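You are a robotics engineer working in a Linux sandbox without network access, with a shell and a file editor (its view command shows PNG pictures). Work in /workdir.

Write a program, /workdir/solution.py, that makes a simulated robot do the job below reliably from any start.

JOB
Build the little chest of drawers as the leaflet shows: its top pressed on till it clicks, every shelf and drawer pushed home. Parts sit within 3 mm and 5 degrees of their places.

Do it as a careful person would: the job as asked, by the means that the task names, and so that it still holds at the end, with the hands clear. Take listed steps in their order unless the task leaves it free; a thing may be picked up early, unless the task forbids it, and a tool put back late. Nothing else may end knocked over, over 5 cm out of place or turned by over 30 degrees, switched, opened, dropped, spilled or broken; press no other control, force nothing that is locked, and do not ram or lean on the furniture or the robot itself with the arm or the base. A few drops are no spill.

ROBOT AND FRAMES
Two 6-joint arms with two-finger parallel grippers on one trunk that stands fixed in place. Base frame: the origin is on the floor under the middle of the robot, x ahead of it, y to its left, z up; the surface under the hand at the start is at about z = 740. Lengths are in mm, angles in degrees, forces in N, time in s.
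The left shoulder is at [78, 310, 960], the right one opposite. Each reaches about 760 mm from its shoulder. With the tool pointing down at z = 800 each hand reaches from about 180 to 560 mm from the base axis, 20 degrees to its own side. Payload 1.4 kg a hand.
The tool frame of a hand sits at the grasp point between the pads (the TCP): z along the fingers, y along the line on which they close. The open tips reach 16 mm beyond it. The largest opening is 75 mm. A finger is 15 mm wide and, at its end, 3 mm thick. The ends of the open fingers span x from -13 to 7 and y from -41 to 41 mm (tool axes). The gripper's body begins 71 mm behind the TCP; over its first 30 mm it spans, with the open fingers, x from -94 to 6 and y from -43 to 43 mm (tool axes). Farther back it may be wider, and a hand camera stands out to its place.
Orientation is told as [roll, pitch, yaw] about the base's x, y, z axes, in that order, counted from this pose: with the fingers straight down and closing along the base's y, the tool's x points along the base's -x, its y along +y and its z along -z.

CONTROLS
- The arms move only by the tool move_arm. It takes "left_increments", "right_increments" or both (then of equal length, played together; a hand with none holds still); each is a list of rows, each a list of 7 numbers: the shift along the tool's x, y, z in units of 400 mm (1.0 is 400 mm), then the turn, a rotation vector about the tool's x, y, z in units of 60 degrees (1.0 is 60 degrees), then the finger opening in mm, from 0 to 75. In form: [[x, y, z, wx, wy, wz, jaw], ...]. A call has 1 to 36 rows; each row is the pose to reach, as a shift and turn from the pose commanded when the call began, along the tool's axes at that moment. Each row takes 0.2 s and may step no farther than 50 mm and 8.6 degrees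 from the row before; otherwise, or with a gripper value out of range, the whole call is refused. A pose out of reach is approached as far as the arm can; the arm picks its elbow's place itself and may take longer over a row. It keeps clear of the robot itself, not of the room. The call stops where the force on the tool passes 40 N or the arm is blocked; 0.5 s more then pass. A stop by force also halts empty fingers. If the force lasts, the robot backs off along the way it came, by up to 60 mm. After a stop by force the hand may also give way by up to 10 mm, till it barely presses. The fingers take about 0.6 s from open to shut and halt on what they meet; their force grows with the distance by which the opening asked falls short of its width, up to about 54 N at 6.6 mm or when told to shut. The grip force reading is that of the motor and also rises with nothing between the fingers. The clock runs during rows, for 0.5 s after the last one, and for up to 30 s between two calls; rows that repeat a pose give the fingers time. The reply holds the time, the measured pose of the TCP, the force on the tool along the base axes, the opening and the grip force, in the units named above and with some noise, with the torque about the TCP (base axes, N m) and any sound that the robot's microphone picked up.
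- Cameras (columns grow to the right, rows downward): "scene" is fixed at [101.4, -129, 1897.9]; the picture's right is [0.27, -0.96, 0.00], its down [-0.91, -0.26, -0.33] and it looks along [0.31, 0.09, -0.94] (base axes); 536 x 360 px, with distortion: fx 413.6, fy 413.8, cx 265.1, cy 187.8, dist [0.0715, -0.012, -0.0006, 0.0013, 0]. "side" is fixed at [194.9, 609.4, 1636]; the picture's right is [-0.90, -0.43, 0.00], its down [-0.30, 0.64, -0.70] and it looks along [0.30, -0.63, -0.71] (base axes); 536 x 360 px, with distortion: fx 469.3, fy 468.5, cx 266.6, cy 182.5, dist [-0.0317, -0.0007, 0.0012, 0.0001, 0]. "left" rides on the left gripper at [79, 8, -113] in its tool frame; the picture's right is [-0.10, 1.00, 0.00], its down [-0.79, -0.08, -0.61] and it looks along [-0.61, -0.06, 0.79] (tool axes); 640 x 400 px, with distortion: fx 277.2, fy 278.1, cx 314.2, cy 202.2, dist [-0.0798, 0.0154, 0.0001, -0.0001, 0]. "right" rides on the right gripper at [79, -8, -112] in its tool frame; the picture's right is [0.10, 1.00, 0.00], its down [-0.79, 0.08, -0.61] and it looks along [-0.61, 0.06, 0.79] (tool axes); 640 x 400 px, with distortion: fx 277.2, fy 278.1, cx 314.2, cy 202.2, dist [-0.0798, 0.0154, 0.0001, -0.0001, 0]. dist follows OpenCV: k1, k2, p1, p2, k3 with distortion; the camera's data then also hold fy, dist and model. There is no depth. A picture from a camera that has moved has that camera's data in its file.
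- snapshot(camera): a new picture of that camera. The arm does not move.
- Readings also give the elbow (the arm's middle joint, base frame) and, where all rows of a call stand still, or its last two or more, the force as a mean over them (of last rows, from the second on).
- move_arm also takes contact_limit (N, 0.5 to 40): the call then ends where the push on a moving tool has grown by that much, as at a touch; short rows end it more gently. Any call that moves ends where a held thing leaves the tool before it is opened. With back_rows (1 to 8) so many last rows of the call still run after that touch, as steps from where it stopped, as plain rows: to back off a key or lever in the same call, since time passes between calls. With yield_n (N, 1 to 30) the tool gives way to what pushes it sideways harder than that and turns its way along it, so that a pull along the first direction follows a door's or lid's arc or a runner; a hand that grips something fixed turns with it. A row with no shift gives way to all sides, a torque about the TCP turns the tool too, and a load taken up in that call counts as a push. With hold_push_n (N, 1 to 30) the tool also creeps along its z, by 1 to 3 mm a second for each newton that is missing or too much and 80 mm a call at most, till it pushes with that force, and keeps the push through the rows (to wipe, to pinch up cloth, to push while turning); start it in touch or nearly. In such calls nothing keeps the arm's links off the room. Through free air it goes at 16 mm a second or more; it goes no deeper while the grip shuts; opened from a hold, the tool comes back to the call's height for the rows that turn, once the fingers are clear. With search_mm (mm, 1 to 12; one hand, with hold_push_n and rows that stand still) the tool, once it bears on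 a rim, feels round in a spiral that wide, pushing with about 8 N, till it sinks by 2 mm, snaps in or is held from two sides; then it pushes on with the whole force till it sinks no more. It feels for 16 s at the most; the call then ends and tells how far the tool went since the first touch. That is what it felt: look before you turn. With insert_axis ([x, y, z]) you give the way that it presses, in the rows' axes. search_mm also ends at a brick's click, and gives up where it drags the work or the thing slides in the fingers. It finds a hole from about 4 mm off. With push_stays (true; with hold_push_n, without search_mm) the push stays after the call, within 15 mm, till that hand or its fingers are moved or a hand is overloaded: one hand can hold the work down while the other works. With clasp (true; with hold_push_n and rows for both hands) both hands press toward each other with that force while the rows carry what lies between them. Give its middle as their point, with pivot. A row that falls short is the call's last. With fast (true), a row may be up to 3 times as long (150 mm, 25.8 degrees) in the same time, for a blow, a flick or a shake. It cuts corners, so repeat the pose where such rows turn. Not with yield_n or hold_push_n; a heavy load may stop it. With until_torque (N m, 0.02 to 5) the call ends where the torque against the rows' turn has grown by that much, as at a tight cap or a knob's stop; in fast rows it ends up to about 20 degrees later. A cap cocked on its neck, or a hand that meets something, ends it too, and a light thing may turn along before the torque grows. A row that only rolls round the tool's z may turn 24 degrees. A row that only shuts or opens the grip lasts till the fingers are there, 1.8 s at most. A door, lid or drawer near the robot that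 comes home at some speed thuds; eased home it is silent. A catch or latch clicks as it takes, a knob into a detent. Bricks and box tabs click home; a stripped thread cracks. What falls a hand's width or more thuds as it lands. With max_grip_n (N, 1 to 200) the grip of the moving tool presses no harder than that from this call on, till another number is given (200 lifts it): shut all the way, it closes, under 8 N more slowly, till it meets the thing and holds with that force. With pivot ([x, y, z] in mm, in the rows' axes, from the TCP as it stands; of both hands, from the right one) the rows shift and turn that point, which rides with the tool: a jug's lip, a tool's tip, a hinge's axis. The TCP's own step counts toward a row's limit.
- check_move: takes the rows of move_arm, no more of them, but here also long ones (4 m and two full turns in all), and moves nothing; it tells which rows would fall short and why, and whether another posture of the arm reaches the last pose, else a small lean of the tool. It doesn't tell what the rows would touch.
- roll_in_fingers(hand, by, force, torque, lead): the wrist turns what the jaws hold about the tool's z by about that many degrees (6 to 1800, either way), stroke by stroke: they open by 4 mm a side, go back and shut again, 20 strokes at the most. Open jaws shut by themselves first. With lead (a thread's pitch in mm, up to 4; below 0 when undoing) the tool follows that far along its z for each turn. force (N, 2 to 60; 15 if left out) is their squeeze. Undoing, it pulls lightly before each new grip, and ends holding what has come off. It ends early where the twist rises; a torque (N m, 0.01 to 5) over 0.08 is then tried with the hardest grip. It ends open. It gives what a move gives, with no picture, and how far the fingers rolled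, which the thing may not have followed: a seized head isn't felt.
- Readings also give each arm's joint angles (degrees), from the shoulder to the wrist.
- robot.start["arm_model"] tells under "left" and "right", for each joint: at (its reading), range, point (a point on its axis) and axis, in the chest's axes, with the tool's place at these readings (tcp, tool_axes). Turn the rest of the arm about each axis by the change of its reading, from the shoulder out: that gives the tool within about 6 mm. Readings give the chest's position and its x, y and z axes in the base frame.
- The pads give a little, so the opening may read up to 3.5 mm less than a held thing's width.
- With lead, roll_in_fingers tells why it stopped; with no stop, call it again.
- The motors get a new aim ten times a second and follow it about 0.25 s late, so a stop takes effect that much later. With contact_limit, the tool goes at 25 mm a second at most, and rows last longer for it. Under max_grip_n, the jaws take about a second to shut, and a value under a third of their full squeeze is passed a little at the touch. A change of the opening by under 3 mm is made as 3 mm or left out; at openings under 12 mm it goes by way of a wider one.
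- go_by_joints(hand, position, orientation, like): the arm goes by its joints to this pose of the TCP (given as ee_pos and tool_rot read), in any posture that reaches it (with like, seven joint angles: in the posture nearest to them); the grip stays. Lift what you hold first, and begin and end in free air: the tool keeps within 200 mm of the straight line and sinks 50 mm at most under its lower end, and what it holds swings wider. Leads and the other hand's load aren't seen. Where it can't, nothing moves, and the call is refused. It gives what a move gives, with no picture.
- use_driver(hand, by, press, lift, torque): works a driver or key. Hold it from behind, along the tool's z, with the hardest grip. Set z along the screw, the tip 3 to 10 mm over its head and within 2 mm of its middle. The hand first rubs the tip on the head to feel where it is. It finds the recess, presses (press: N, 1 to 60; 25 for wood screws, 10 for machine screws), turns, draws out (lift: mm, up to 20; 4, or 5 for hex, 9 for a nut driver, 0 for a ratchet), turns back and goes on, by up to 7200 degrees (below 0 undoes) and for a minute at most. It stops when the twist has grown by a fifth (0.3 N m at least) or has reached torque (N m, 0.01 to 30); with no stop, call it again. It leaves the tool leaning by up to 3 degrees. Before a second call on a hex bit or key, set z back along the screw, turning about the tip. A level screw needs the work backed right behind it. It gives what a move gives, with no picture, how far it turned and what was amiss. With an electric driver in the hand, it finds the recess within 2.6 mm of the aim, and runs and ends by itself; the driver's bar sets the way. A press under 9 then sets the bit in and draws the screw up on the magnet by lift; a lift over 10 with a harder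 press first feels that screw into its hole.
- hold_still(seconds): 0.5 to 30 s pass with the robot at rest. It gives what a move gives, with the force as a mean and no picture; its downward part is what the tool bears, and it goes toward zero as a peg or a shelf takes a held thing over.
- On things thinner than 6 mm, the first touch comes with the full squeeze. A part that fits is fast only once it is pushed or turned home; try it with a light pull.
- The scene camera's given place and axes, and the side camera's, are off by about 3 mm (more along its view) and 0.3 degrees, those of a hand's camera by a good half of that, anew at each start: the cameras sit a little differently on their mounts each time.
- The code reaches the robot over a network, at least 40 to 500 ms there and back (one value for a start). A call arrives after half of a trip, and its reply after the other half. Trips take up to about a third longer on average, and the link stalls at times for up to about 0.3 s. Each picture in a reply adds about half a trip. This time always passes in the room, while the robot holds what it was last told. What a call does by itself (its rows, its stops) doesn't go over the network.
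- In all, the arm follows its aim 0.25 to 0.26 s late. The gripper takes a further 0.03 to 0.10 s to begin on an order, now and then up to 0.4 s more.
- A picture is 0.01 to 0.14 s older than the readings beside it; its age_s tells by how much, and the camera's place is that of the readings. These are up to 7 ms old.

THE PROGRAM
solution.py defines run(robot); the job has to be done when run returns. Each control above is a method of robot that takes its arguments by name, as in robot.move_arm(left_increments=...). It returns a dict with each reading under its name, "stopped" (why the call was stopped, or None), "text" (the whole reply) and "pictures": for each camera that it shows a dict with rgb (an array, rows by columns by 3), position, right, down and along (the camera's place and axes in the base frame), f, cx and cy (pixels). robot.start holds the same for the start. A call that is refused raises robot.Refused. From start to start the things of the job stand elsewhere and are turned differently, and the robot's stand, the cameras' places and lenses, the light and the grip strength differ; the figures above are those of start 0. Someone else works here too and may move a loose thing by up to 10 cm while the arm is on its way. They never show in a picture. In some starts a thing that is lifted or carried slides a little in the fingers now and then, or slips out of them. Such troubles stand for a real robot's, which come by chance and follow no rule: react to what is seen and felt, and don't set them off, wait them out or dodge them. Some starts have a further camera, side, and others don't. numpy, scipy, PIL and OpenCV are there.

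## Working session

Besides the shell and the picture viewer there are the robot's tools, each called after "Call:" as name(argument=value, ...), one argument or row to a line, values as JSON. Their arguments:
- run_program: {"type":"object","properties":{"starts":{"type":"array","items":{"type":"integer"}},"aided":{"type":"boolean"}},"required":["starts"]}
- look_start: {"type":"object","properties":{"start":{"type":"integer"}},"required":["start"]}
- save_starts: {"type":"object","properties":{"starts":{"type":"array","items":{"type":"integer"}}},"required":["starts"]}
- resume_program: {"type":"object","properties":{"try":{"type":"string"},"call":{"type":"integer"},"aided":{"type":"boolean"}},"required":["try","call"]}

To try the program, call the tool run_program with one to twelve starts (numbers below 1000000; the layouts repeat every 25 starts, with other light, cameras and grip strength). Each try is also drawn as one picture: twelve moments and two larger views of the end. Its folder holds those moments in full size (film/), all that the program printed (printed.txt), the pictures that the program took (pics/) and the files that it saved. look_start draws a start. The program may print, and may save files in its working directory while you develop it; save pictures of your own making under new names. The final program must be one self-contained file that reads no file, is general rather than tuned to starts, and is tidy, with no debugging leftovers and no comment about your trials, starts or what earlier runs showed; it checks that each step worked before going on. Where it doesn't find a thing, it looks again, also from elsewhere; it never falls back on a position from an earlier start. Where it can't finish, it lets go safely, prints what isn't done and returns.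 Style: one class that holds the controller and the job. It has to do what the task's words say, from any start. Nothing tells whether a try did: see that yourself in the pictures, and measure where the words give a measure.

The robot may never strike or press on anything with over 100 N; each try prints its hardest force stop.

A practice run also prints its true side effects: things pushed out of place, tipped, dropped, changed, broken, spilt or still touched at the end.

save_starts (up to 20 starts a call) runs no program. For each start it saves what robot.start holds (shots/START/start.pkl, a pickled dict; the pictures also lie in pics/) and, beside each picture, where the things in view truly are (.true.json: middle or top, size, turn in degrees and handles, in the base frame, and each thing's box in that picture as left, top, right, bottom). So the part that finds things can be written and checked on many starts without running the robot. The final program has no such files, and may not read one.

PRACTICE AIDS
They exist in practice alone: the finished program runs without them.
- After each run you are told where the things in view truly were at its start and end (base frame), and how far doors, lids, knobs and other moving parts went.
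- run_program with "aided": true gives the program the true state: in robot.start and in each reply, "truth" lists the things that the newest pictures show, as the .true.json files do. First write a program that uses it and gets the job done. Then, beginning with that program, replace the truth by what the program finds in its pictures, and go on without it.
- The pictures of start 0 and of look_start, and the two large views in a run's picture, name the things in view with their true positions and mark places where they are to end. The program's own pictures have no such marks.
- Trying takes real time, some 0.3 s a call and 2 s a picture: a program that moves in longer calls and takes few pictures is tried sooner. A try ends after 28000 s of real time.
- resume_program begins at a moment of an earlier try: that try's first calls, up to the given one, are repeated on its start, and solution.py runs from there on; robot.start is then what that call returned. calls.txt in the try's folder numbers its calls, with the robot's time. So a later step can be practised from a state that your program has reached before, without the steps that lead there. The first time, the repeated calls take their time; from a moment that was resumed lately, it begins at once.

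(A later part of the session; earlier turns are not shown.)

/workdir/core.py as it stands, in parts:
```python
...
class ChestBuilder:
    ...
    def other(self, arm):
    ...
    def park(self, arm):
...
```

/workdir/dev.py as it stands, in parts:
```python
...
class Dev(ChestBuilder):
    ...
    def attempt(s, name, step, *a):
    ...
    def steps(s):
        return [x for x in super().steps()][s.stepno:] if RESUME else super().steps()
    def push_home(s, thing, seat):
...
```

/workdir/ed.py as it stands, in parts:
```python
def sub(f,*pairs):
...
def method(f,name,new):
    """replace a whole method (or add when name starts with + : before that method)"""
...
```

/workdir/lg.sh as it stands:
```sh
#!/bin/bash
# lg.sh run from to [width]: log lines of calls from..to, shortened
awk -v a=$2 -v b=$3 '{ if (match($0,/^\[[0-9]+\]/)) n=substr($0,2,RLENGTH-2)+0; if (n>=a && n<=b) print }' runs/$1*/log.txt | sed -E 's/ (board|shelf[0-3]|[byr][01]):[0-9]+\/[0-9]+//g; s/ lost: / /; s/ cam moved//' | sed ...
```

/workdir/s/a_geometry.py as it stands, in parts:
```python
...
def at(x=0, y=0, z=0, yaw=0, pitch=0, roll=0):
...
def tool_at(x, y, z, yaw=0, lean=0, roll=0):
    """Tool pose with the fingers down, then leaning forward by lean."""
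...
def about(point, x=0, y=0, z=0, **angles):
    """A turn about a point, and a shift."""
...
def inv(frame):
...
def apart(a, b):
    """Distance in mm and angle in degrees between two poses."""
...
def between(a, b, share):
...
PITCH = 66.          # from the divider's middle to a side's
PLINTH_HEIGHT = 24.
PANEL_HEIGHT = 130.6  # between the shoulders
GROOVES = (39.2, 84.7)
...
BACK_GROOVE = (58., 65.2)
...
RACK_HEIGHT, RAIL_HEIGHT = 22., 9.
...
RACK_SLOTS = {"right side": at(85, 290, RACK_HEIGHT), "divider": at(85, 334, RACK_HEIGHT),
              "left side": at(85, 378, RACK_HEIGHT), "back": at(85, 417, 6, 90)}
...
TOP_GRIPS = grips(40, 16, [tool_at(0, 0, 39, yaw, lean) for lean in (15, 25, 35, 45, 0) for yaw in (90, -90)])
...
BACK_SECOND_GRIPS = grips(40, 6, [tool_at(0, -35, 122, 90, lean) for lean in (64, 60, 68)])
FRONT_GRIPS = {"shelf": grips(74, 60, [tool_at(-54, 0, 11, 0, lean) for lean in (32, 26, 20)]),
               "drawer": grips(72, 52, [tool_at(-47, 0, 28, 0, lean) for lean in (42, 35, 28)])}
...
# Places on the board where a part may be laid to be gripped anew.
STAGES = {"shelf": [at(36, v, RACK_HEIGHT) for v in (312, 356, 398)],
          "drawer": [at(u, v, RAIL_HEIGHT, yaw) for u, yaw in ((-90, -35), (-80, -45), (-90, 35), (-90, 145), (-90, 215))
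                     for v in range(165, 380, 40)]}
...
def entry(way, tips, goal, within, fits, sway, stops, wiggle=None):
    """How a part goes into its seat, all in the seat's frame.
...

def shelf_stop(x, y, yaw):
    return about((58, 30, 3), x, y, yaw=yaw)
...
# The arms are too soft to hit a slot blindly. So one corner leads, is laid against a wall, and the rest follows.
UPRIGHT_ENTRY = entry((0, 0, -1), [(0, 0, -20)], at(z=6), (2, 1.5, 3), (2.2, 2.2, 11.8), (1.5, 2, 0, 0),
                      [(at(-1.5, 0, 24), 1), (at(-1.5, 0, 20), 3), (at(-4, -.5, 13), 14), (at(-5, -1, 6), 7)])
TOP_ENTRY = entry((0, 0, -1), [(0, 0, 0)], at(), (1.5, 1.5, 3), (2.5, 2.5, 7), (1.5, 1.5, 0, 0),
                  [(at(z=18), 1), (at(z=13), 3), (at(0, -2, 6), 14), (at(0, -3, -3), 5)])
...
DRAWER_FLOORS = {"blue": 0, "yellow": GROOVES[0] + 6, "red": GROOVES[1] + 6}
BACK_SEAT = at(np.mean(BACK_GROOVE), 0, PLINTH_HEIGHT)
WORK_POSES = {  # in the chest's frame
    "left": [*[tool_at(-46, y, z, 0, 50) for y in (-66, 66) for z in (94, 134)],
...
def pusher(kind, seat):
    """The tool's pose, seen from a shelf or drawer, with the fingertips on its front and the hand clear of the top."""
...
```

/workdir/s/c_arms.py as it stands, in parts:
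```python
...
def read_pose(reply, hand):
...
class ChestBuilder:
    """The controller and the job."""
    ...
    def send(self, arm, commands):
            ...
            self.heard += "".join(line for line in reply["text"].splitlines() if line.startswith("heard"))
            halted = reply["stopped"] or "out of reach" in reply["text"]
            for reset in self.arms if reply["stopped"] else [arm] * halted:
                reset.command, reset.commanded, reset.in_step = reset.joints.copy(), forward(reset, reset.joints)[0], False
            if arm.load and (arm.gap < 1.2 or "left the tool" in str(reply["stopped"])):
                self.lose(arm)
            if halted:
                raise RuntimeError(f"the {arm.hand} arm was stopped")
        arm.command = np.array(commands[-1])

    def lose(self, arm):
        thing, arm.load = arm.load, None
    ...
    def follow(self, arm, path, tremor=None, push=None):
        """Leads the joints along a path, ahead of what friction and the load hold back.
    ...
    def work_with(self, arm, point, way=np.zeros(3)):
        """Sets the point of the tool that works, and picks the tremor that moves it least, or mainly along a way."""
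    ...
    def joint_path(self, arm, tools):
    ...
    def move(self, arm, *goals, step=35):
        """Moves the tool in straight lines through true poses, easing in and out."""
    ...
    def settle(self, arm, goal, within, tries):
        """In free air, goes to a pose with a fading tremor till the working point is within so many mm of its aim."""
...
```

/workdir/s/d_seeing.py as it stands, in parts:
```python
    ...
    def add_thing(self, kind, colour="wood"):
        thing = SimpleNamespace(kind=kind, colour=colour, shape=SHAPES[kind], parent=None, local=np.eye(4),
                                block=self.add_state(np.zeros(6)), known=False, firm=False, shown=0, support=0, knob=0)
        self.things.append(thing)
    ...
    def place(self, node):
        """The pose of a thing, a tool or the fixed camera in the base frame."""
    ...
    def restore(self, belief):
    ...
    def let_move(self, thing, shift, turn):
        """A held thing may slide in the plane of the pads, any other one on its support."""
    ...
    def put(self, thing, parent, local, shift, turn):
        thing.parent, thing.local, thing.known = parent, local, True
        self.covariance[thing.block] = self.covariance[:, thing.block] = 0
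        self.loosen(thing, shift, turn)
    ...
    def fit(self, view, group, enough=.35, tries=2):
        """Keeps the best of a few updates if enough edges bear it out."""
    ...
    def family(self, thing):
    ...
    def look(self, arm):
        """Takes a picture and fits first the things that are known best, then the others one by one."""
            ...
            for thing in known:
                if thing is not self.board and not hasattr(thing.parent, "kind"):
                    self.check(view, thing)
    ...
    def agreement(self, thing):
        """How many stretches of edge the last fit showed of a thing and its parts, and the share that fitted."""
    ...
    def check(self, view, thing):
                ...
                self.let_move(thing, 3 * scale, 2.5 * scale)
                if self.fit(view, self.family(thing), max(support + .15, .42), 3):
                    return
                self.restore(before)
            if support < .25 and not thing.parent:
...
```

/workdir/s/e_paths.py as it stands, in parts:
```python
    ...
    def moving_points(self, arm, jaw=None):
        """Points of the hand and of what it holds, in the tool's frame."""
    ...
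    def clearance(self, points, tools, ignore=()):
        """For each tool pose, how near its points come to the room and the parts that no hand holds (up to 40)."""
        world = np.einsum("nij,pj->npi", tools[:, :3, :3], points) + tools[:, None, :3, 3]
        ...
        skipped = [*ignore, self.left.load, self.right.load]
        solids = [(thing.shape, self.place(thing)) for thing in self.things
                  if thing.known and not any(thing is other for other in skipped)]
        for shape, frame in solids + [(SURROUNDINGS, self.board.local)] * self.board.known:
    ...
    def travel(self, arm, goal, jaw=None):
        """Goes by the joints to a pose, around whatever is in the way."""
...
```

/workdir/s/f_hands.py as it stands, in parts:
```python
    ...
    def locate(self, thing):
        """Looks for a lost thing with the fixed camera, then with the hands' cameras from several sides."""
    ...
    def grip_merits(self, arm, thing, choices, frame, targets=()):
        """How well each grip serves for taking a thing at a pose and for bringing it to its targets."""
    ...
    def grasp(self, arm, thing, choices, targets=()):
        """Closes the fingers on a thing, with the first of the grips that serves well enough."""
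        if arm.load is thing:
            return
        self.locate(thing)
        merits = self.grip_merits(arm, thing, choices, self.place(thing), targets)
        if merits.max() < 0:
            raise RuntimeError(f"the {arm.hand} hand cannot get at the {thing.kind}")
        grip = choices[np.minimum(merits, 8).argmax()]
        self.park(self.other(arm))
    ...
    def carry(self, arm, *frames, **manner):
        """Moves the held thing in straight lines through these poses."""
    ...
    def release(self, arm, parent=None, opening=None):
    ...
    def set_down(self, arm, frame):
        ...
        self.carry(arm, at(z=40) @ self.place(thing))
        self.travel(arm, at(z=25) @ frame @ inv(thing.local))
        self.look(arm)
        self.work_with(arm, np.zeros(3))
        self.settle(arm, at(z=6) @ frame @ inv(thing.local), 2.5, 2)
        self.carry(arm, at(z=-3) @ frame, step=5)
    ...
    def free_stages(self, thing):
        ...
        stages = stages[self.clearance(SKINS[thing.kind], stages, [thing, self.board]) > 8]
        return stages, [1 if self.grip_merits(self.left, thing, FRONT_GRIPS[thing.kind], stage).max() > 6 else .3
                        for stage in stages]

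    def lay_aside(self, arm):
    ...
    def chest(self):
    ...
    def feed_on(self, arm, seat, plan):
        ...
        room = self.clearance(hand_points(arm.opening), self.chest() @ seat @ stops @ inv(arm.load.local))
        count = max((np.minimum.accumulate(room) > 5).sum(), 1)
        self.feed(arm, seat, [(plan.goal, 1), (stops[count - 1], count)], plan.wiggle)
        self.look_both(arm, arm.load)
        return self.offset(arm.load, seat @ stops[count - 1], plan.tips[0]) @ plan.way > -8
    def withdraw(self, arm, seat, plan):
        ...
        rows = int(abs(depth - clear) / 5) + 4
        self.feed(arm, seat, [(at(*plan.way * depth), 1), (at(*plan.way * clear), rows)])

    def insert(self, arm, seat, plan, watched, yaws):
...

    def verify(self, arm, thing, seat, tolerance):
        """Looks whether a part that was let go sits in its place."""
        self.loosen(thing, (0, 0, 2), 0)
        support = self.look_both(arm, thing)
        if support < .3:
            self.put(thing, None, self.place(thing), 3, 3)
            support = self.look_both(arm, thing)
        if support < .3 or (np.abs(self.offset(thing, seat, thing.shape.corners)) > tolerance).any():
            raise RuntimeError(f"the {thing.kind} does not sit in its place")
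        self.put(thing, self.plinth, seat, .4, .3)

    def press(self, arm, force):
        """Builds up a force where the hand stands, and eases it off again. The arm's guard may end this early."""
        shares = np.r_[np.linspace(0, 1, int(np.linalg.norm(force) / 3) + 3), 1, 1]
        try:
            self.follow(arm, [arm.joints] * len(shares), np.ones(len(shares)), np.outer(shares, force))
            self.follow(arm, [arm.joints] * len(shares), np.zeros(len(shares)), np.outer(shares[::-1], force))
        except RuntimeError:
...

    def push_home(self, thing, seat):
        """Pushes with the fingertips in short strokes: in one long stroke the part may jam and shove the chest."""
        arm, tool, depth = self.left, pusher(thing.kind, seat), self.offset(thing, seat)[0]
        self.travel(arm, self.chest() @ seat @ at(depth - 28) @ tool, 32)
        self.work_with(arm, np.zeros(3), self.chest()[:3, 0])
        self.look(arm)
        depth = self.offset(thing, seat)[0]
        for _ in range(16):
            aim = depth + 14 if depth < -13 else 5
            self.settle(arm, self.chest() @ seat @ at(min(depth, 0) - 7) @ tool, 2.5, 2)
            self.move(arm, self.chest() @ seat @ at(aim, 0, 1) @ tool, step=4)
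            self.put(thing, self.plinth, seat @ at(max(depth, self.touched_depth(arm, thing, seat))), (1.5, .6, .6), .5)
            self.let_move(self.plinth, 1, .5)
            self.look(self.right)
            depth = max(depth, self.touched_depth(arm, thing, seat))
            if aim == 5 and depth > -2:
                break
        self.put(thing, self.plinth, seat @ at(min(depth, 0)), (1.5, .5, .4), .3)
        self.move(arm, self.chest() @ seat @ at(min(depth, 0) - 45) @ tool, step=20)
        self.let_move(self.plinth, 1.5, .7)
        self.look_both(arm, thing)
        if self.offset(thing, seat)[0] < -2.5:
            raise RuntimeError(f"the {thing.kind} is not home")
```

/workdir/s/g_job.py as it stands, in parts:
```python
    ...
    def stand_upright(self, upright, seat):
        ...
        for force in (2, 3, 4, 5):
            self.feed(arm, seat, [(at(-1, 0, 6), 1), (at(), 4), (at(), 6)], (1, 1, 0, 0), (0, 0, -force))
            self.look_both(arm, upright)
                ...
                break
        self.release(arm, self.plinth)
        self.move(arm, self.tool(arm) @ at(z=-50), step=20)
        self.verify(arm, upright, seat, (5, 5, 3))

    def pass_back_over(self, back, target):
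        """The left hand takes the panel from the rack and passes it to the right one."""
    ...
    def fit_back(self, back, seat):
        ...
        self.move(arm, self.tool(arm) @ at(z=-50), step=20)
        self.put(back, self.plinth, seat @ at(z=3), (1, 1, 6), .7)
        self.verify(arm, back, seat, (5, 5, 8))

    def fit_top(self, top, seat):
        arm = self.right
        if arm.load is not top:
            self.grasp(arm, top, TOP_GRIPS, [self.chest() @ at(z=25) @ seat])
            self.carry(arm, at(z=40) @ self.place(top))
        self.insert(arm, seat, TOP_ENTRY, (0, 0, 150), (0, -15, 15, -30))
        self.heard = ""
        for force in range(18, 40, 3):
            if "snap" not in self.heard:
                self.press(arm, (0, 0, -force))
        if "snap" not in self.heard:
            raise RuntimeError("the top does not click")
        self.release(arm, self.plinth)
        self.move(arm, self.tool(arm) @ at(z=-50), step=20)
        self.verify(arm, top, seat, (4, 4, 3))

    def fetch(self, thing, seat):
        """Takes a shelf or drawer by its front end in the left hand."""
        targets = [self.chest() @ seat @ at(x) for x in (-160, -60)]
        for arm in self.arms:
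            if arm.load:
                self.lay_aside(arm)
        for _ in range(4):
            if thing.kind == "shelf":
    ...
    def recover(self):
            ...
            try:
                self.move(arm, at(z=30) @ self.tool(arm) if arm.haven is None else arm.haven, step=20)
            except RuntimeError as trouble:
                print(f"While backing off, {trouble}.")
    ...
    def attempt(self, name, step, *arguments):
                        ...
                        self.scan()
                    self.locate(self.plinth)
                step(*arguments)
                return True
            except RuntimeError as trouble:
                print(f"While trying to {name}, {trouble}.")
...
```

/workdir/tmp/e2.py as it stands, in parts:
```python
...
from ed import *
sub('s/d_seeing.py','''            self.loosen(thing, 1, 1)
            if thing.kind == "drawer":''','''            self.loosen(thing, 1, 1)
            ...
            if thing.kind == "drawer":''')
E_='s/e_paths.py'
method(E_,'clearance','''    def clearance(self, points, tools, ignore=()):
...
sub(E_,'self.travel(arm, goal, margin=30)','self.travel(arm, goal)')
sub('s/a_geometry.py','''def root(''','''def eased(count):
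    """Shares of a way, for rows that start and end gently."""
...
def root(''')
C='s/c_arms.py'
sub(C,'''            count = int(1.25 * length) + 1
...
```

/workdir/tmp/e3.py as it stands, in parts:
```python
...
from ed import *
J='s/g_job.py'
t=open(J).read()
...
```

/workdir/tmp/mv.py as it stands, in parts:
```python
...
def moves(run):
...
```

View /workdir/tmp/a.png

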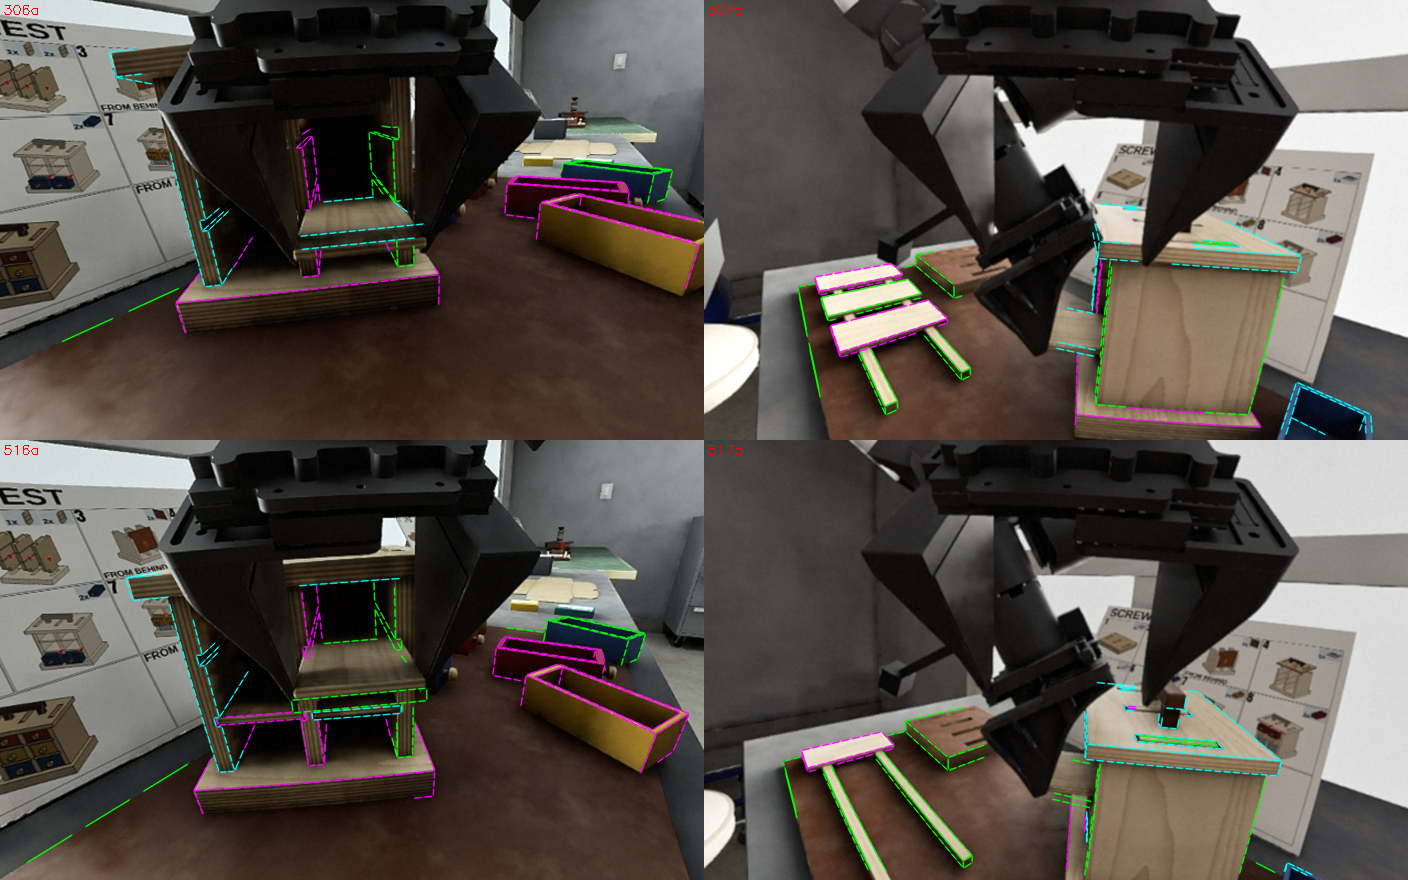

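```bash
cd /workdir && cat ed.py
python - <<'E'
from ed import *
# 1. out of reach
sub('s/c_arms.py','''            halted = reply["stopped"] or "out of reach" in reply["text"]
            for reset in self.arms if reply["stopped"] else [arm] * halted:
''','''            short = "out of reach" in reply["text"]
            halted = reply["stopped"] or (short and apart(arm.commanded, read_pose(reply, arm.hand))[0] > 15)
            for reset in self.arms if reply["stopped"] else [arm] * short:
''','''            if halted:
                raise RuntimeError(f"the {arm.hand} arm was stopped")
''','''            if halted:
                raise RuntimeError(f"the {arm.hand} arm was stopped")
            if short:
                return
''')
sub('s/d_seeing.py','''known=False, firm=False, shown=0, support=0, knob=0)''','''known=False, firm=False, guided=False, seated=False,
                                shown=0, support=0, knob=0)''',
'''        thing.parent, thing.local, thing.known = parent, local, True
''','''        thing.parent, thing.local, thing.known, thing.guided = parent, local, True, False
''',
'''if thing is not self.board and not hasattr(thing.parent, "kind"):''','''if thing is not self.board and not hasattr(thing.parent, "kind") and not thing.guided:''',
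'''                if self.fit(view, self.family(thing), max(support + .15, .42), 3):
                    return
''','''                if (self.fit(view, self.family(thing), max(support + .15, .42), 3)
                        and np.prod(self.agreement(thing)) > 1.2 * shown * support + 5):
                    return
''')
sub('s/e_paths.py','''        solids = [(thing.shape, self.place(thing)) for thing in self.things
                  if thing.known and not any(thing is other for other in skipped)]''','''        solids = [(thing.shape, self.place(thing)) for thing in self.things if not any(thing is other for other in skipped)]''',
'''how near its points come to the room and the parts that no hand holds (up to 40)."""''','''how near its points come to the room and to the parts as last seen (up to 40)."""''')
method('s/f_hands.py','feed','''    def feed(self, arm, seat, stops, sway=(0, 0, 0, 0), force=(0, 0, 0), grip=None):
        """Leads a thing, trembling and swaying, through stops: a pose in its seat's frame and the rows to it.

        The grip is the tool's pose as seen from the thing; it is needed for one that is only pushed.
        """
        last, frames = stops[0][0], []
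        for stop, rows in stops:
            frames += [between(last, stop, k / rows) for k in range(1, rows + 1)]
            last = stop
        waves = np.sin(np.outer(np.arange(len(frames)), 2 * np.pi / np.array([5, 7, 5, 12]))) * sway
        frames = [at(*wave) @ frame for wave, frame in zip(waves, frames)] + frames[-1:] * 3
        path = self.joint_path(arm, self.chest() @ seat @ np.array(frames) @ (inv(arm.load.local) if grip is None else grip))
        self.follow(arm, path, np.r_[np.full(len(waves), 2.1), 1.4, .9, 0],
                    np.outer(np.r_[np.linspace(0, 1, len(waves)), 1, .5, 0], force))
        self.let_move(self.plinth, .7, .4)
        if arm.load and not arm.load.guided:
            self.let_move(arm.load, .7, 1)
''')
sub('s/f_hands.py','''        count = max((np.minimum.accumulate(room) > 5).sum(), 1)
''','''        count = max((np.minimum.accumulate(room) > 5).sum(), 1)
        arm.load.guided = True
''','''        self.feed(arm, seat, [(at(*plan.way * depth), 1), (at(*plan.way * clear), rows)])
''','''        arm.load.guided = False
        self.feed(arm, seat, [(at(*plan.way * depth), 1), (at(*plan.way * clear), rows)])
''')
method('s/f_hands.py','verify','''    def verify(self, arm, thing, seat, tolerance):
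        """Looks whether a part that was let go has come to sit in its place."""
        results = []
        for local in (seat, thing.local):
            self.put(thing, self.plinth, local, (1.2, 1.2, 2), 1)
            results.append((self.look_both(arm, thing), self.belief()))
            if results[-1][0] > .55:
                break
        support, belief = max(results, key=lambda result: result[0])
        self.restore(belief)
        if support < .3:
            self.put(thing, None, self.place(thing), 3, 3)
            self.look_both(arm, thing)
        if support < .3 or (np.abs(self.offset(thing, seat, thing.shape.corners)) > tolerance).any():
            raise RuntimeError(f"the {thing.kind} does not sit in its place")
        self.put(thing, self.plinth, seat, .4, .3)
''')
method('s/f_hands.py','push_home','''    def push_home(self, thing, seat):
        """Pushes with the fingertips in short, rising strokes: pressed down, the part would jam and shove the chest."""
        arm, tool, depth = self.left, pusher(thing.kind, seat), self.offset(thing, seat)[0]
        self.travel(arm, self.chest() @ seat @ at(depth - 28) @ tool, 32)
        self.work_with(arm, np.zeros(3), self.chest()[:3, 0])
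        self.look(arm)
        self.settle(arm, self.chest() @ seat @ at(depth - 9, 0, -1) @ tool, 2, 2)
        rise = 0
        for _ in range(14):
            before, aim = depth, depth + 20 if depth < -16 else 6
            self.feed(arm, seat, [(inv(self.chest() @ seat) @ self.tool(arm) @ inv(tool), 1), (at(depth - 6, 0, -1), 5),
                                  (at(aim, 0, 1.5 + rise - depth / 16), 9)], grip=tool)
            self.put(thing, self.plinth, seat @ at(max(depth, self.touched_depth(arm, thing, seat))), (1.5, .6, .6), .5)
            self.let_move(self.plinth, 1, .5)
            self.look(self.right)
            depth = max(depth, self.touched_depth(arm, thing, seat))
            if aim == 6 and depth > (.5 if depth > before + 1 else -2):
                break
            rise = min(rise + 3, 6) if depth < before + 6 and aim < 6 else 0
        self.put(thing, self.plinth, seat @ at(min(depth, 1)), (1, .4, .4), .3)
        self.move(arm, self.chest() @ seat @ at(min(depth, 0) - 45) @ tool, step=20)
        self.let_move(self.plinth, 1.5, .7)
        if self.look_both(arm, thing) < .3 or depth < -2:
            raise RuntimeError(f"the {thing.kind} is not home")
''')
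sub('s/g_job.py','''            self.release(arm, self.plinth)
            self.move(arm, at(*self.chest()[:3, :3] @ (-65, 0, 5)) @ self.tool(arm), step=20)
            if self.look_both(arm, thing) < .3 or np.abs(self.offset(thing, seat, plan.tips)[0, 1:]).max() > 4:
''','''            self.release(arm, self.plinth)
            self.put(thing, self.plinth, seat @ at(self.offset(thing, seat)[0]), (2, .5, .6), .6)
            self.move(arm, at(*self.chest()[:3, :3] @ (-65, 0, 5)) @ self.tool(arm), step=20)
            if self.look_both(arm, thing) < .25:
''','''(1, 1, 0, 0), (0, 0, -force))''','''(1, 1, 0, 1.5), (0, 0, -force))''',
'''        self.put(back, self.plinth, seat @ at(z=3), (1, 1, 6), .7)
''','')
method('s/g_job.py','fit_top','''    def fit_top(self, top, seat):
        arm = self.right
        if not self.clicked():
            if arm.load is not top:
                self.grasp(arm, top, TOP_GRIPS, [self.chest() @ at(z=25) @ seat])
                self.carry(arm, at(z=40) @ self.place(top))
            self.insert(arm, seat, TOP_ENTRY, (0, 0, 150), (0, -15, 15, -30))
            self.heard = ""
            for force in range(18, 40, 3):
                if not self.clicked():
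                    self.press(arm, (0, 0, -force))
            if not self.clicked():
                raise RuntimeError("the top does not click")
            top.seated = True
        if arm.load:
            self.release(arm, self.plinth)
        self.move(arm, self.tool(arm) @ at(z=-50), step=20)
        self.verify(arm, top, seat, (4, 4, 3))

    def clicked(self):
        """Whether the top has snapped on, and not popped off since."""
        return self.heard.rfind("snap") > self.heard.rfind("pop")
''')
sub('s/g_job.py','''            top.seated = True
''','','''                self.move(arm, at(z=30) @ self.tool(arm) if arm.haven is None else arm.haven, step=20)
''','''                if self.clearance(self.moving_points(arm), self.tool(arm)[None])[0] < 10:
                    self.move(arm, at(z=30) @ self.tool(arm) if arm.haven is None else arm.haven, step=20)
''')
sub('s/a_geometry.py','''UPRIGHT_ENTRY = entry((0, 0, -1), [(0, 0, -20)], at(z=6), (2, 1.5, 3), (2.2, 2.2, 11.8), (1.5, 2, 0, 0),
                      [(at(-1.5, 0, 24), 1), (at(-1.5, 0, 20), 3), (at(-4, -.5, 13), 14), (at(-5, -1, 6), 7)])''',
'''UPRIGHT_ENTRY = entry((0, 0, -1), [(30, 0, -20), (-30, 0, -20)], at(z=6), (4, 1.3, 2.5), (2.5, 2.5, 11.8), (0, 1.8, 0, .8),
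                      [(upright_stop(-12, 24, 5), 1), (upright_stop(-12, 20, 5), 3), (upright_stop(-12, 14.5, 5), 9),
                       (upright_stop(0, 13, 4), 8), (upright_stop(0, 11, 0), 6), (at(-3, 0, 6), 5)])''',
'''def shelf_stop(''','''def upright_stop(x, z, pitch):
    return about((30, 0, -20), x, 0, z, pitch=pitch)


def shelf_stop(''')
E
cat > tmp/mkck.py <<'E'
import sys; sys.path.insert(0,'/workdir')
from view import *
R=states(sys.argv[1]); s=[x for x in R if x['call']==int(sys.argv[2])][-1]
D=pickle.loads(s['after'])
for t in D['things']:
    for k,v in dict(guided=False,seated=False).items():
        if not hasattr(t,k): setattr(t,k,v)
f='/workdir/runs/%s/ck_x_%s.pkl'%(sys.argv[1],sys.argv[2]); open(f,'wb').write(pickle.dumps(D)); print(f, D.get('stepno'))
E
python tmp/mkck.py 021_start27 289; cat x.py; grep -n "snap\|heard" runs/021_start35/log.txt | cut -c1-100 | head; python - <<'E'
import sys; sys.path.insert(0,'/workdir')
E
```

```text
def sub(f,*pairs):
    p='/workdir/'+f; t=open(p).read()
    for a,b in zip(pairs[::2],pairs[1::2]):
        assert t.count(a)==1,(f,t.count(a),a); t=t.replace(a,b)
    open(p,'w').write(t)
def method(f,name,new):
    """replace a whole method (or add when name starts with + : before that method)"""
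    import re
    p='/workdir/'+f; t=open(p).read(); add=name[0]=='+'; name=name.lstrip('+')
    m=re.search(r'(    @staticmethod\n)?    def '+name+r'\(.*?(?=\n    def |\n    @|\n    # ---|\n\n\ndef |\Z)',t,re.S); assert m,name
    t=t[:m.start()]+(new.strip('\n')+'\n' if new.strip() else '')+('\n'+t[m.start():] if add else t[m.end()+(0 if new.strip() else 1):])
    open(p,'w').write(t)
/workdir/runs/021_start27/ck_x_289.pkl 8
def script(b):
    b.build()
295:[243] TEXT ['heard: snap']
```

```bash
cd /workdir && grep -n "def clicked\|def upright_stop\|guided" s/*.py | cut -c1-120 && ls runs/021_start27/ck_x* && cat x.py
```

```text
s/a_geometry.py:1:"""Builds the little chest of drawers with two arms, guided by the cameras on the hands.
s/a_geometry.py:290:def upright_stop(x, z, pitch):
s/d_seeing.py:11:                                block=self.add_state(np.zeros(6)), known=False, firm=False, guided=Fals
s/d_seeing.py:76:        thing.parent, thing.local, thing.known, thing.guided = parent, local, True, False
s/d_seeing.py:220:                if thing is not self.board and not hasattr(thing.parent, "kind") and not thing.guided:
s/f_hands.py:181:        if arm.load and not arm.load.guided:
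s/f_hands.py:205:        arm.load.guided = True
s/f_hands.py:214:        arm.load.guided = False
s/g_job.py:105:    def clicked(self):
runs/021_start27/ck_x_289.pkl
def script(b):
    b.build()
```

```bash
cd /workdir && python - <<'E'
from ed import *
sub('s/g_job.py','''            self.heard = ""
''','')
sub('s/d_seeing.py','firm=False, guided=False, seated=False,\n                                shown=0,','firm=False, guided=False,\n                                shown=0,')
E
cat > x.py <<'E'
RESUME='/workdir/runs/021_start27/ck_x_289.pkl'
def script(b):
    for name,*step in b.steps()[:4]:
        if not b.attempt(name,*step): break
E
./build.sh dev.py x.py && python -c "import solution"
```

```text
(no output)
```

Call:
resume_program(
  try="021_start27",
  call=289,
  aided=true,
)

```text
start 27: the program ran to its end; ended at 939 s after 186 calls; force stops 1, the hardest at 40 N; side effects: none; picture: runs/022_start27/film.png
truly, at the start (base frame, mm): chest side middle [556.0, 178.0, 833.0], turned -90.0 degrees; chest divider middle [550.0, 134.0, 833.0], turned -90.0 degrees; chest side middle [556.0, 90.0, 833.0], turned -90.0 degrees; chest back panel middle [550.0, 217.0, 820.0], turned 0.0 degrees; chest shelf middle [375.0, 200.0, 761.0], turned -90.0 degrees; chest shelf middle [375.0, 114.0, 761.0], turned -90.0 degrees; chest shelf middle [375.0, 28.0, 761.0], turned -90.0 degrees; chest shelf middle [375.0, -58.0, 761.0], turned -90.0 degrees; blue screw drawer middle [316.0, -536.0, 768.0], turned 164.0 degrees; blue screw drawer middle [542.0, -360.0, 768.0], turned -90.0 degrees; yellow screw drawer middle [382.0, -360.0, 768.0], turned -90.0 degrees; yellow screw drawer middle [545.0, -560.0, 768.0], turned 149.0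 degrees; red screw drawer middle [543.0, -445.0, 768.0], turned -90.0 degrees; red screw drawer middle [340.0, -206.0, 768.0], turned 12.0 degrees; chest top middle [545.0, -23.0, 771.0], turned 0.0 degrees; hinge box middle [360.0, -835.0, 748.0], turned -6.0 degrees
truly, at the end (base frame, mm): chest side middle [584.0, -90.0, 835.0], turned -139.0 degrees; chest divider middle [530.0, -128.0, 835.0], turned -139.0 degrees; chest side middle [485.0, -176.0, 835.0], turned -139.0 degrees; chest back panel middle [572.0, -175.0, 838.0], turned -139.0 degrees; chest shelf middle [557.0, -108.0, 861.0], turned -139.0 degrees; chest shelf middle [506.0, -151.0, 861.0], turned -139.0 degrees; chest shelf middle [556.0, -107.0, 815.0], turned -139.0 degrees; chest shelf middle [506.0, -151.0, 815.0], turned -139.0 degrees; blue screw drawer middle [316.0, -536.0, 768.0], turned 164.0 degrees; blue screw drawer middle [543.0, -360.0, 768.0], turned -90.0 degrees; yellow screw drawer middle [383.0, -360.0, 768.0], turned -90.0 degrees; yellow screw drawer middle [545.0, -560.0, 768.0], turned 149.0 degrees; red screw drawer middle [543.0, -445.0, 768.0], turned -90.0 degrees; red screw drawer middle [340.0, -206.0, 768.0], turned 12.0 degrees; chest top middle [530.0, -128.0, 926.0], turned 41.0 degrees; chest plinth middle [530.0, -128.0, 761.0], turned -139.0 degrees
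```

```bash
cd /workdir && cat > tmp/pu.sh <<'E'
#!/bin/bash
# pu.sh RUN: touch depth / height error per stroke
for d in /workdir/runs/$1*; do echo == $(basename $d); grep -h "  touch\|PUSHED\|FEDON" $d/log.txt | awk '/FEDON/{gsub(/[\[\],]/,""); s=$5" :"; next} /PUSHED/{print s, "|", $3, $(NF-1); s=""; next} {n++; if(n%2==0){gsub(/[\[\],]/,""); s=s" "$3"/"$6}}' | cut -c1-170; done
E
chmod +x tmp/pu.sh; tmp/pu.sh 022; tmp/sum.sh 022; grep "STOPPED\|FORCE" runs/022_start27/log.txt | cut -c1-160
```

```text
== 022_start27
 -72.5/8.2 -55.1/6.0 -35.2/4.7 -15.5/4.1 4.3/-0.6 | shelf3 0.8
-86.7 : -69.7/7.2 -51.8/6.2 -34.3/4.5 -15.6/4.8 2.8/2.0 | shelf2 0.8
-63.4 : -44.5/8.8 -25.6/7.4 -5.9/6.4 4.7/0.1 | shelf0 0.5
-55.1 : -36.7/8.5 -17.4/5.8 1.9/6.0 4.9/-1.7 | shelf1 0.8
== 27: s3:16c,1.4,m0.8 s2:16c,-0.3,m0.8 s0:15c,1.6,m0.5 s1:15c,0.8,m0.8 
[420] a shelf : left arm was stopped
[420] STOPPED left stopped in row 7 (left hand): the force on the tool passed its limit at 40 N (the readings are from after the stop); the commanded pose is no
```

```bash
cd /workdir && ./lg.sh 022_start27 404 426 220; python tmp/mv.py 022_start27 412 424
```

```text
[404]   touch -44.4 [-42.3, 0.9, 8.8] seen -62.7
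[405] look r  1.7 0.18 plint:6/93 top:117/69 right:45/65 divid:11/79 left:2/54 0.1s
[405]   touch -44.5 [-42.3, 1.0, 8.8] seen -44.0
[406]   touch -25.7 [-24.1, 0.4, 7.4] seen -44.0
[407] look r  0.1 0.02 plint:6/94 top:117/69 right:44/66 divid:11/80 left:2/54 0.1s
[407]   touch -25.6 [-24.1, 0.3, 7.4] seen -25.7
[408]   touch -5.9 [-4.7, 1.7, 6.4] seen -25.7
[409] look r  0.1 0.01 plint:6/94 top:117/70 right:44/67 divid:11/79 left:2/56 0.1s
[409]   touch -5.9 [-4.7, 1.7, 6.4] seen -5.9
[410]   touch 5.2 [5.2, 0.2, 0.0] seen -5.9
[411] look r  0.0 0.01 plint:6/94 top:117/71 right:45/66 divid:10/80 left:2/55 0.1s
[411]   touch 4.7 [4.7, 0.1, 0.1] seen 5.2
[413] look l  2.4 0.29 plint:51/50 top:32/34 right:42/42 divid:45/59 left:85/57 back:5/1 0.2s
[414] look r  0.1 0.01 plint:11/91 top:117/70 right:45/66 divid:19/76 left:7/81 0.1s
[414]   support shelf0 0.79
[414] PUSHED shelf0 15 [1.6, 0.0, 0.1] chest moved 0.5 0.1
[414] CHECKPOINT s11 real 2221 wait 99 cpu 12
[414] STEP slide a shelf in
[414] grip l shelf1 1 8.26 [385.9, 206.2, 755.5] -0.57
[414] route r 2 [170.0, -460.0, 1010.0] 0.1s
[415] route l 2 [331.9, 206.9, 826.4] 0.1s
[417] look l  0.6 0.14 plint:24/73 top:65/42 right:29/32 divid:49/46 left:5/41 back:8/68 0.2s
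[418] settle l 1 err [0.5, 0.6, 0.5] [0.0, -0.2, 0.2]
[419] look l  0.2 0.17 plint:16/85 top:23/41 right:18/36 divid:50/47 left:5/4 back:7/63 0.2s
[420] STOPPED left stopped in row 7 (left hand): the force on the tool passed its limit at 40 N (the readings are from after the stop); the commanded pose is now the measured one
[420] TEXT ['stopped in row 7 (left hand): the force on the tool passed its limit at 40 N (the readings are from after the stop); the commanded pose is now the measured one']
[420] TROUBLE slide a shelf in the left arm was stopped
[423] grip l shelf1 1 8.84 [387.3, 206.1, 755.9] 0.08
[423] route l 2 [333.3, 206.1, 826.8] 0.1s
[425] look l  0.3 0.14 plint:26/73 top:63/40 right:23/44 divid:50/43 left:6/43 back:7/89 0.1s
[426] settle l 1 err [-1.6, 1.4, -1.2] [0.2, 0.2, -0.1]
412 l step [-0.7 -6.5 13.9 -7.1 -0.3  0. ] cmd-q [-0.31 -1.03  0.34 -0.69 -0.66 -0.14] [2.6, -3.5, -2.8]
415 r step [-73.6   2.3 -14.1  48.7  11.6 -17.8] cmd-q [-0.15  0.36 -0.46  0.34  0.56 -0.38] [-0.5, 3.0, -2.5]
416 l step [-19.9 -31.3  13.6  65.9  15.3  21.6] cmd-q [-0.25 -0.89  0.43  0.6   0.36  0.39] [2.1, -1.1, -1.5]
418 l step [ 0.1  5.7  2.5 -8.3 -0.1  0.3] cmd-q [ 0.02 -0.16 -0.11  0.05  0.08 -0.11] [-1.8, 1.0, -0.4]
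420 l step [ 0.3  7.1  1.9 -9.1  0.2  0.5] cmd-q [ 0.06  0.72 -0.07 -0.6   0.13 -0.05] [0.2, -0.4, 0.5]
421 l step [ -0.3 -12.6  -5.   17.4  -0.2  -0.8] cmd-q [-0.14 -0.89 -0.55  0.74 -0.51 -0.39] [-0.2, -0.2, -3.4]
424 l step [ 0.2  0.6 -0.1  0.2  0.3  0.7] cmd-q [ 0.17  0.57 -0.72  0.66  0.2   0.37] [-1.8, 2.0, -1.4]
```

```bash
cd /workdir && python - <<'E'
from ed import *
sub('s/a_geometry.py','tool_at(-54, 0, 11, 0, lean) for lean in (32, 26, 20)','tool_at(-55, 0, 12.2, 0, lean) for lean in (32, 26, 20)',
'''STAGES = {"shelf": [at(36, v, RACK_HEIGHT) for v in (312, 356, 398)],
''','''STAGES = {**{kind: [slot] for kind, slot in RACK_SLOTS.items()},
          "shelf": [at(36, v, RACK_HEIGHT) for v in (312, 356, 398)],
''','''BACK_SEAT = at(np.mean(BACK_GROOVE), 0, PLINTH_HEIGHT)
''','''BACK_SEAT, TOP_SEAT = at(np.mean(BACK_GROOVE), 0, PLINTH_HEIGHT), at(z=PLINTH_HEIGHT + PANEL_HEIGHT)
''')
sub('s/f_hands.py','''        if arm.load is thing:
            return
        self.locate(thing)
''','''        if arm.load is thing:
            return
        for holder in self.arms:
            if holder.load and holder.load is not thing:
                self.lay_aside(holder)
        self.locate(thing)
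''','''        return stages, [1 if self.grip_merits(self.left, thing, FRONT_GRIPS[thing.kind], stage).max() > 6 else .3
                        for stage in stages]''','''        fronts = FRONT_GRIPS.get(thing.kind)
        return stages, [1 if fronts and self.grip_merits(self.left, thing, fronts, stage).max() > 6 else .3 for stage in stages]''',
'''        self.travel(arm, at(z=25) @ frame @ inv(thing.local))
        self.look(arm)
        self.work_with(arm, np.zeros(3))
        self.settle(arm, at(z=6) @ frame @ inv(thing.local), 2.5, 2)''','''        above = at(z=6 - thing.shape.low[2]) @ frame
        self.travel(arm, at(z=19) @ above @ inv(thing.local))
        self.look(arm)
        self.work_with(arm, np.zeros(3))
        self.settle(arm, above @ inv(thing.local), 2.5, 2)''')
sub('s/g_job.py','''    def fit_top(self, top, seat):
        arm = self.right
        if not self.clicked():
            if arm.load is not top:
''','''    def fit_top(self):
        arm, top, seat = self.right, self.top, TOP_SEAT
        if not self.clicked():
            if top.parent is self.plinth:
                self.put(top, None, self.place(top), 3, 3)
            if arm.load is not top:
''')
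method('s/g_job.py','steps','''    def inspect(self, seats):
        """Looks from both sides whether the shelves and drawers have stayed home, and pushes those that have not."""
        for thing, seat in seats:
            self.put(thing, self.plinth, seat, (2.5, .4, .4), .3)
        for arm, yaws in ((self.left, (-35, -25, -15)), (self.right, (45, 55, 35, 65))):
            self.park(self.other(arm))
            self.watch(arm, (-60, 0, 90), yaws)
        for thing, seat in seats:
            if self.offset(thing, seat)[0] < -1.5:
                self.slide_in(thing, seat)

    def steps(self):
        """The leaflet's steps, each as a name, a method and its arguments."""
        yield "look the parts over", self.survey
        yield "lay the top aside", self.stash_top
        yield "set the plinth", self.place_plinth
        for upright, y in zip(self.uprights, (-PITCH, 0, PITCH)):
            yield f"stand the {upright.kind}", self.stand_upright, upright, at(0, y, PLINTH_HEIGHT)
        yield "slide the back down", self.fit_back, self.back, BACK_SEAT
        yield "press the top on", self.fit_top
        self.shelves.sort(key=lambda shelf: shelf.local[1, 3])
        seats = [(shelf, at(0, y, PLINTH_HEIGHT + z + .5)) for shelf, (z, y) in zip(self.shelves, product(GROOVES, (-33, 33)))]
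        seats += [(drawer, at(0, y, PLINTH_HEIGHT + DRAWER_FLOORS[drawer.colour] + .4))
                  for drawer, y in zip(self.drawers, (-33, 33) * 3)]
        for thing, seat in seats:
            yield f"slide a {thing.colour} {thing.kind} in", self.slide_in, thing, seat
        yield "check the chest", self.inspect, seats
''')
sub('s/g_job.py','''                    self.locate(self.plinth)
                step(*arguments)''','''                    self.locate(self.plinth)
                if "pop" in self.heard and not self.clicked():
                    self.fit_top()
                step(*arguments)''')
method('s/g_job.py','build','''    def let_go(self, arm):
        """Puts down what a hand still holds and takes the hand away."""
        if arm.load:
            self.lay_aside(arm)
        self.park(arm)

    def build(self):
        for name, *step in self.steps():
            if not self.attempt(name, *step):
                print(f"Not done: {name}, and all that follows.")
                break
        for arm in self.arms * 3:
            try:
                self.let_go(arm)
            except RuntimeError as trouble:
                print(f"While clearing the {arm.hand} hand, {trouble}.")
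                self.recover()
''')
# dev: shelves keep stable names, and a resumed run keeps its order
sub('dev.py',"return [x for x in super().steps()][s.stepno:] if RESUME else super().steps()",
"""if not RESUME: return super().steps()
        if s.stepno > 8:
            class Fixed(list):
                def sort(self, **k): pass
            order = s.shelves if getattr(s, 'sorted', 0) else sorted(s.shelves, key=lambda t: (t.parent is not s.plinth, round(t.local[2, 3] / 45) * (t.parent is s.plinth), t.local[1, 3]))
            keep, s.shelves = s.shelves, Fixed(order); out = [x for x in super().steps()][s.stepno:]; s.shelves = order; return out
        import itertools
        return itertools.islice(super().steps(), s.stepno, None)""")
E
cat build.sh; cat > s/h_run.py <<'E'


def run(robot):
    ChestBuilder(robot).build()
E
cat > x.py <<'E'
def script(b):
    b.build()
E
./build.sh dev.py x.py && python -c "import solution" && (python tmp/t_plan3.py 0 | tail -3) && cat tmp/sum.sh
```

```text
#!/bin/bash
# build.sh [dev files...]: core.py = the program; solution.py = core + dev files
cd /workdir; cat s/[a-z]_*.py > core.py; cat core.py "$@" > solution.py
0 b [ 465 -150] site [63 29] -50 lt2/10 | rp0/15 | lr0/15 | ld0/15 | ll0/15 | lb0/15 rb0/15 | rt2/12 | ls2/11 | ls2/11 | ls2/11 | ls2/11 | rd0/15 ld0/15 | rd0/14 ld0/15 | rd0/15 ld0/15 | rd4/15 ld0/15 | rd0/10 ld0/15 | rd0/15 ld0/15 | | routes 101 max 2.6s sum 25s det 34 34s
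#!/bin/bash
# sum.sh RUN : troubles per start, short
for d in /workdir/runs/$1_start*; do echo "== ${d##*_start}: $(grep PUSHED $d/log.txt | sed -E 's/.*PUSHED (s)?(helf)?([a-z0-9]+) ([0-9]+) \[([-0-9.]+),.*moved ([0-9.]+).*/\1\3:\4c,\5,m\6/' | tr '\n' ' ')"; grep -E "TROUBLE|Traceback|Error|pop|thud" $d/log.txt | sed -E 's/TROUBLE //; s/slide //; s/ in the / : /' | cut -c1-110 | awk '{k=$0; sub(/^\[[0-9]+\] /,"",k); if(k!=p) printf "%s%s",(NR>1?"\n":""),$0; else printf " +"; p=k} END{if(NR)print ""}'; done
```

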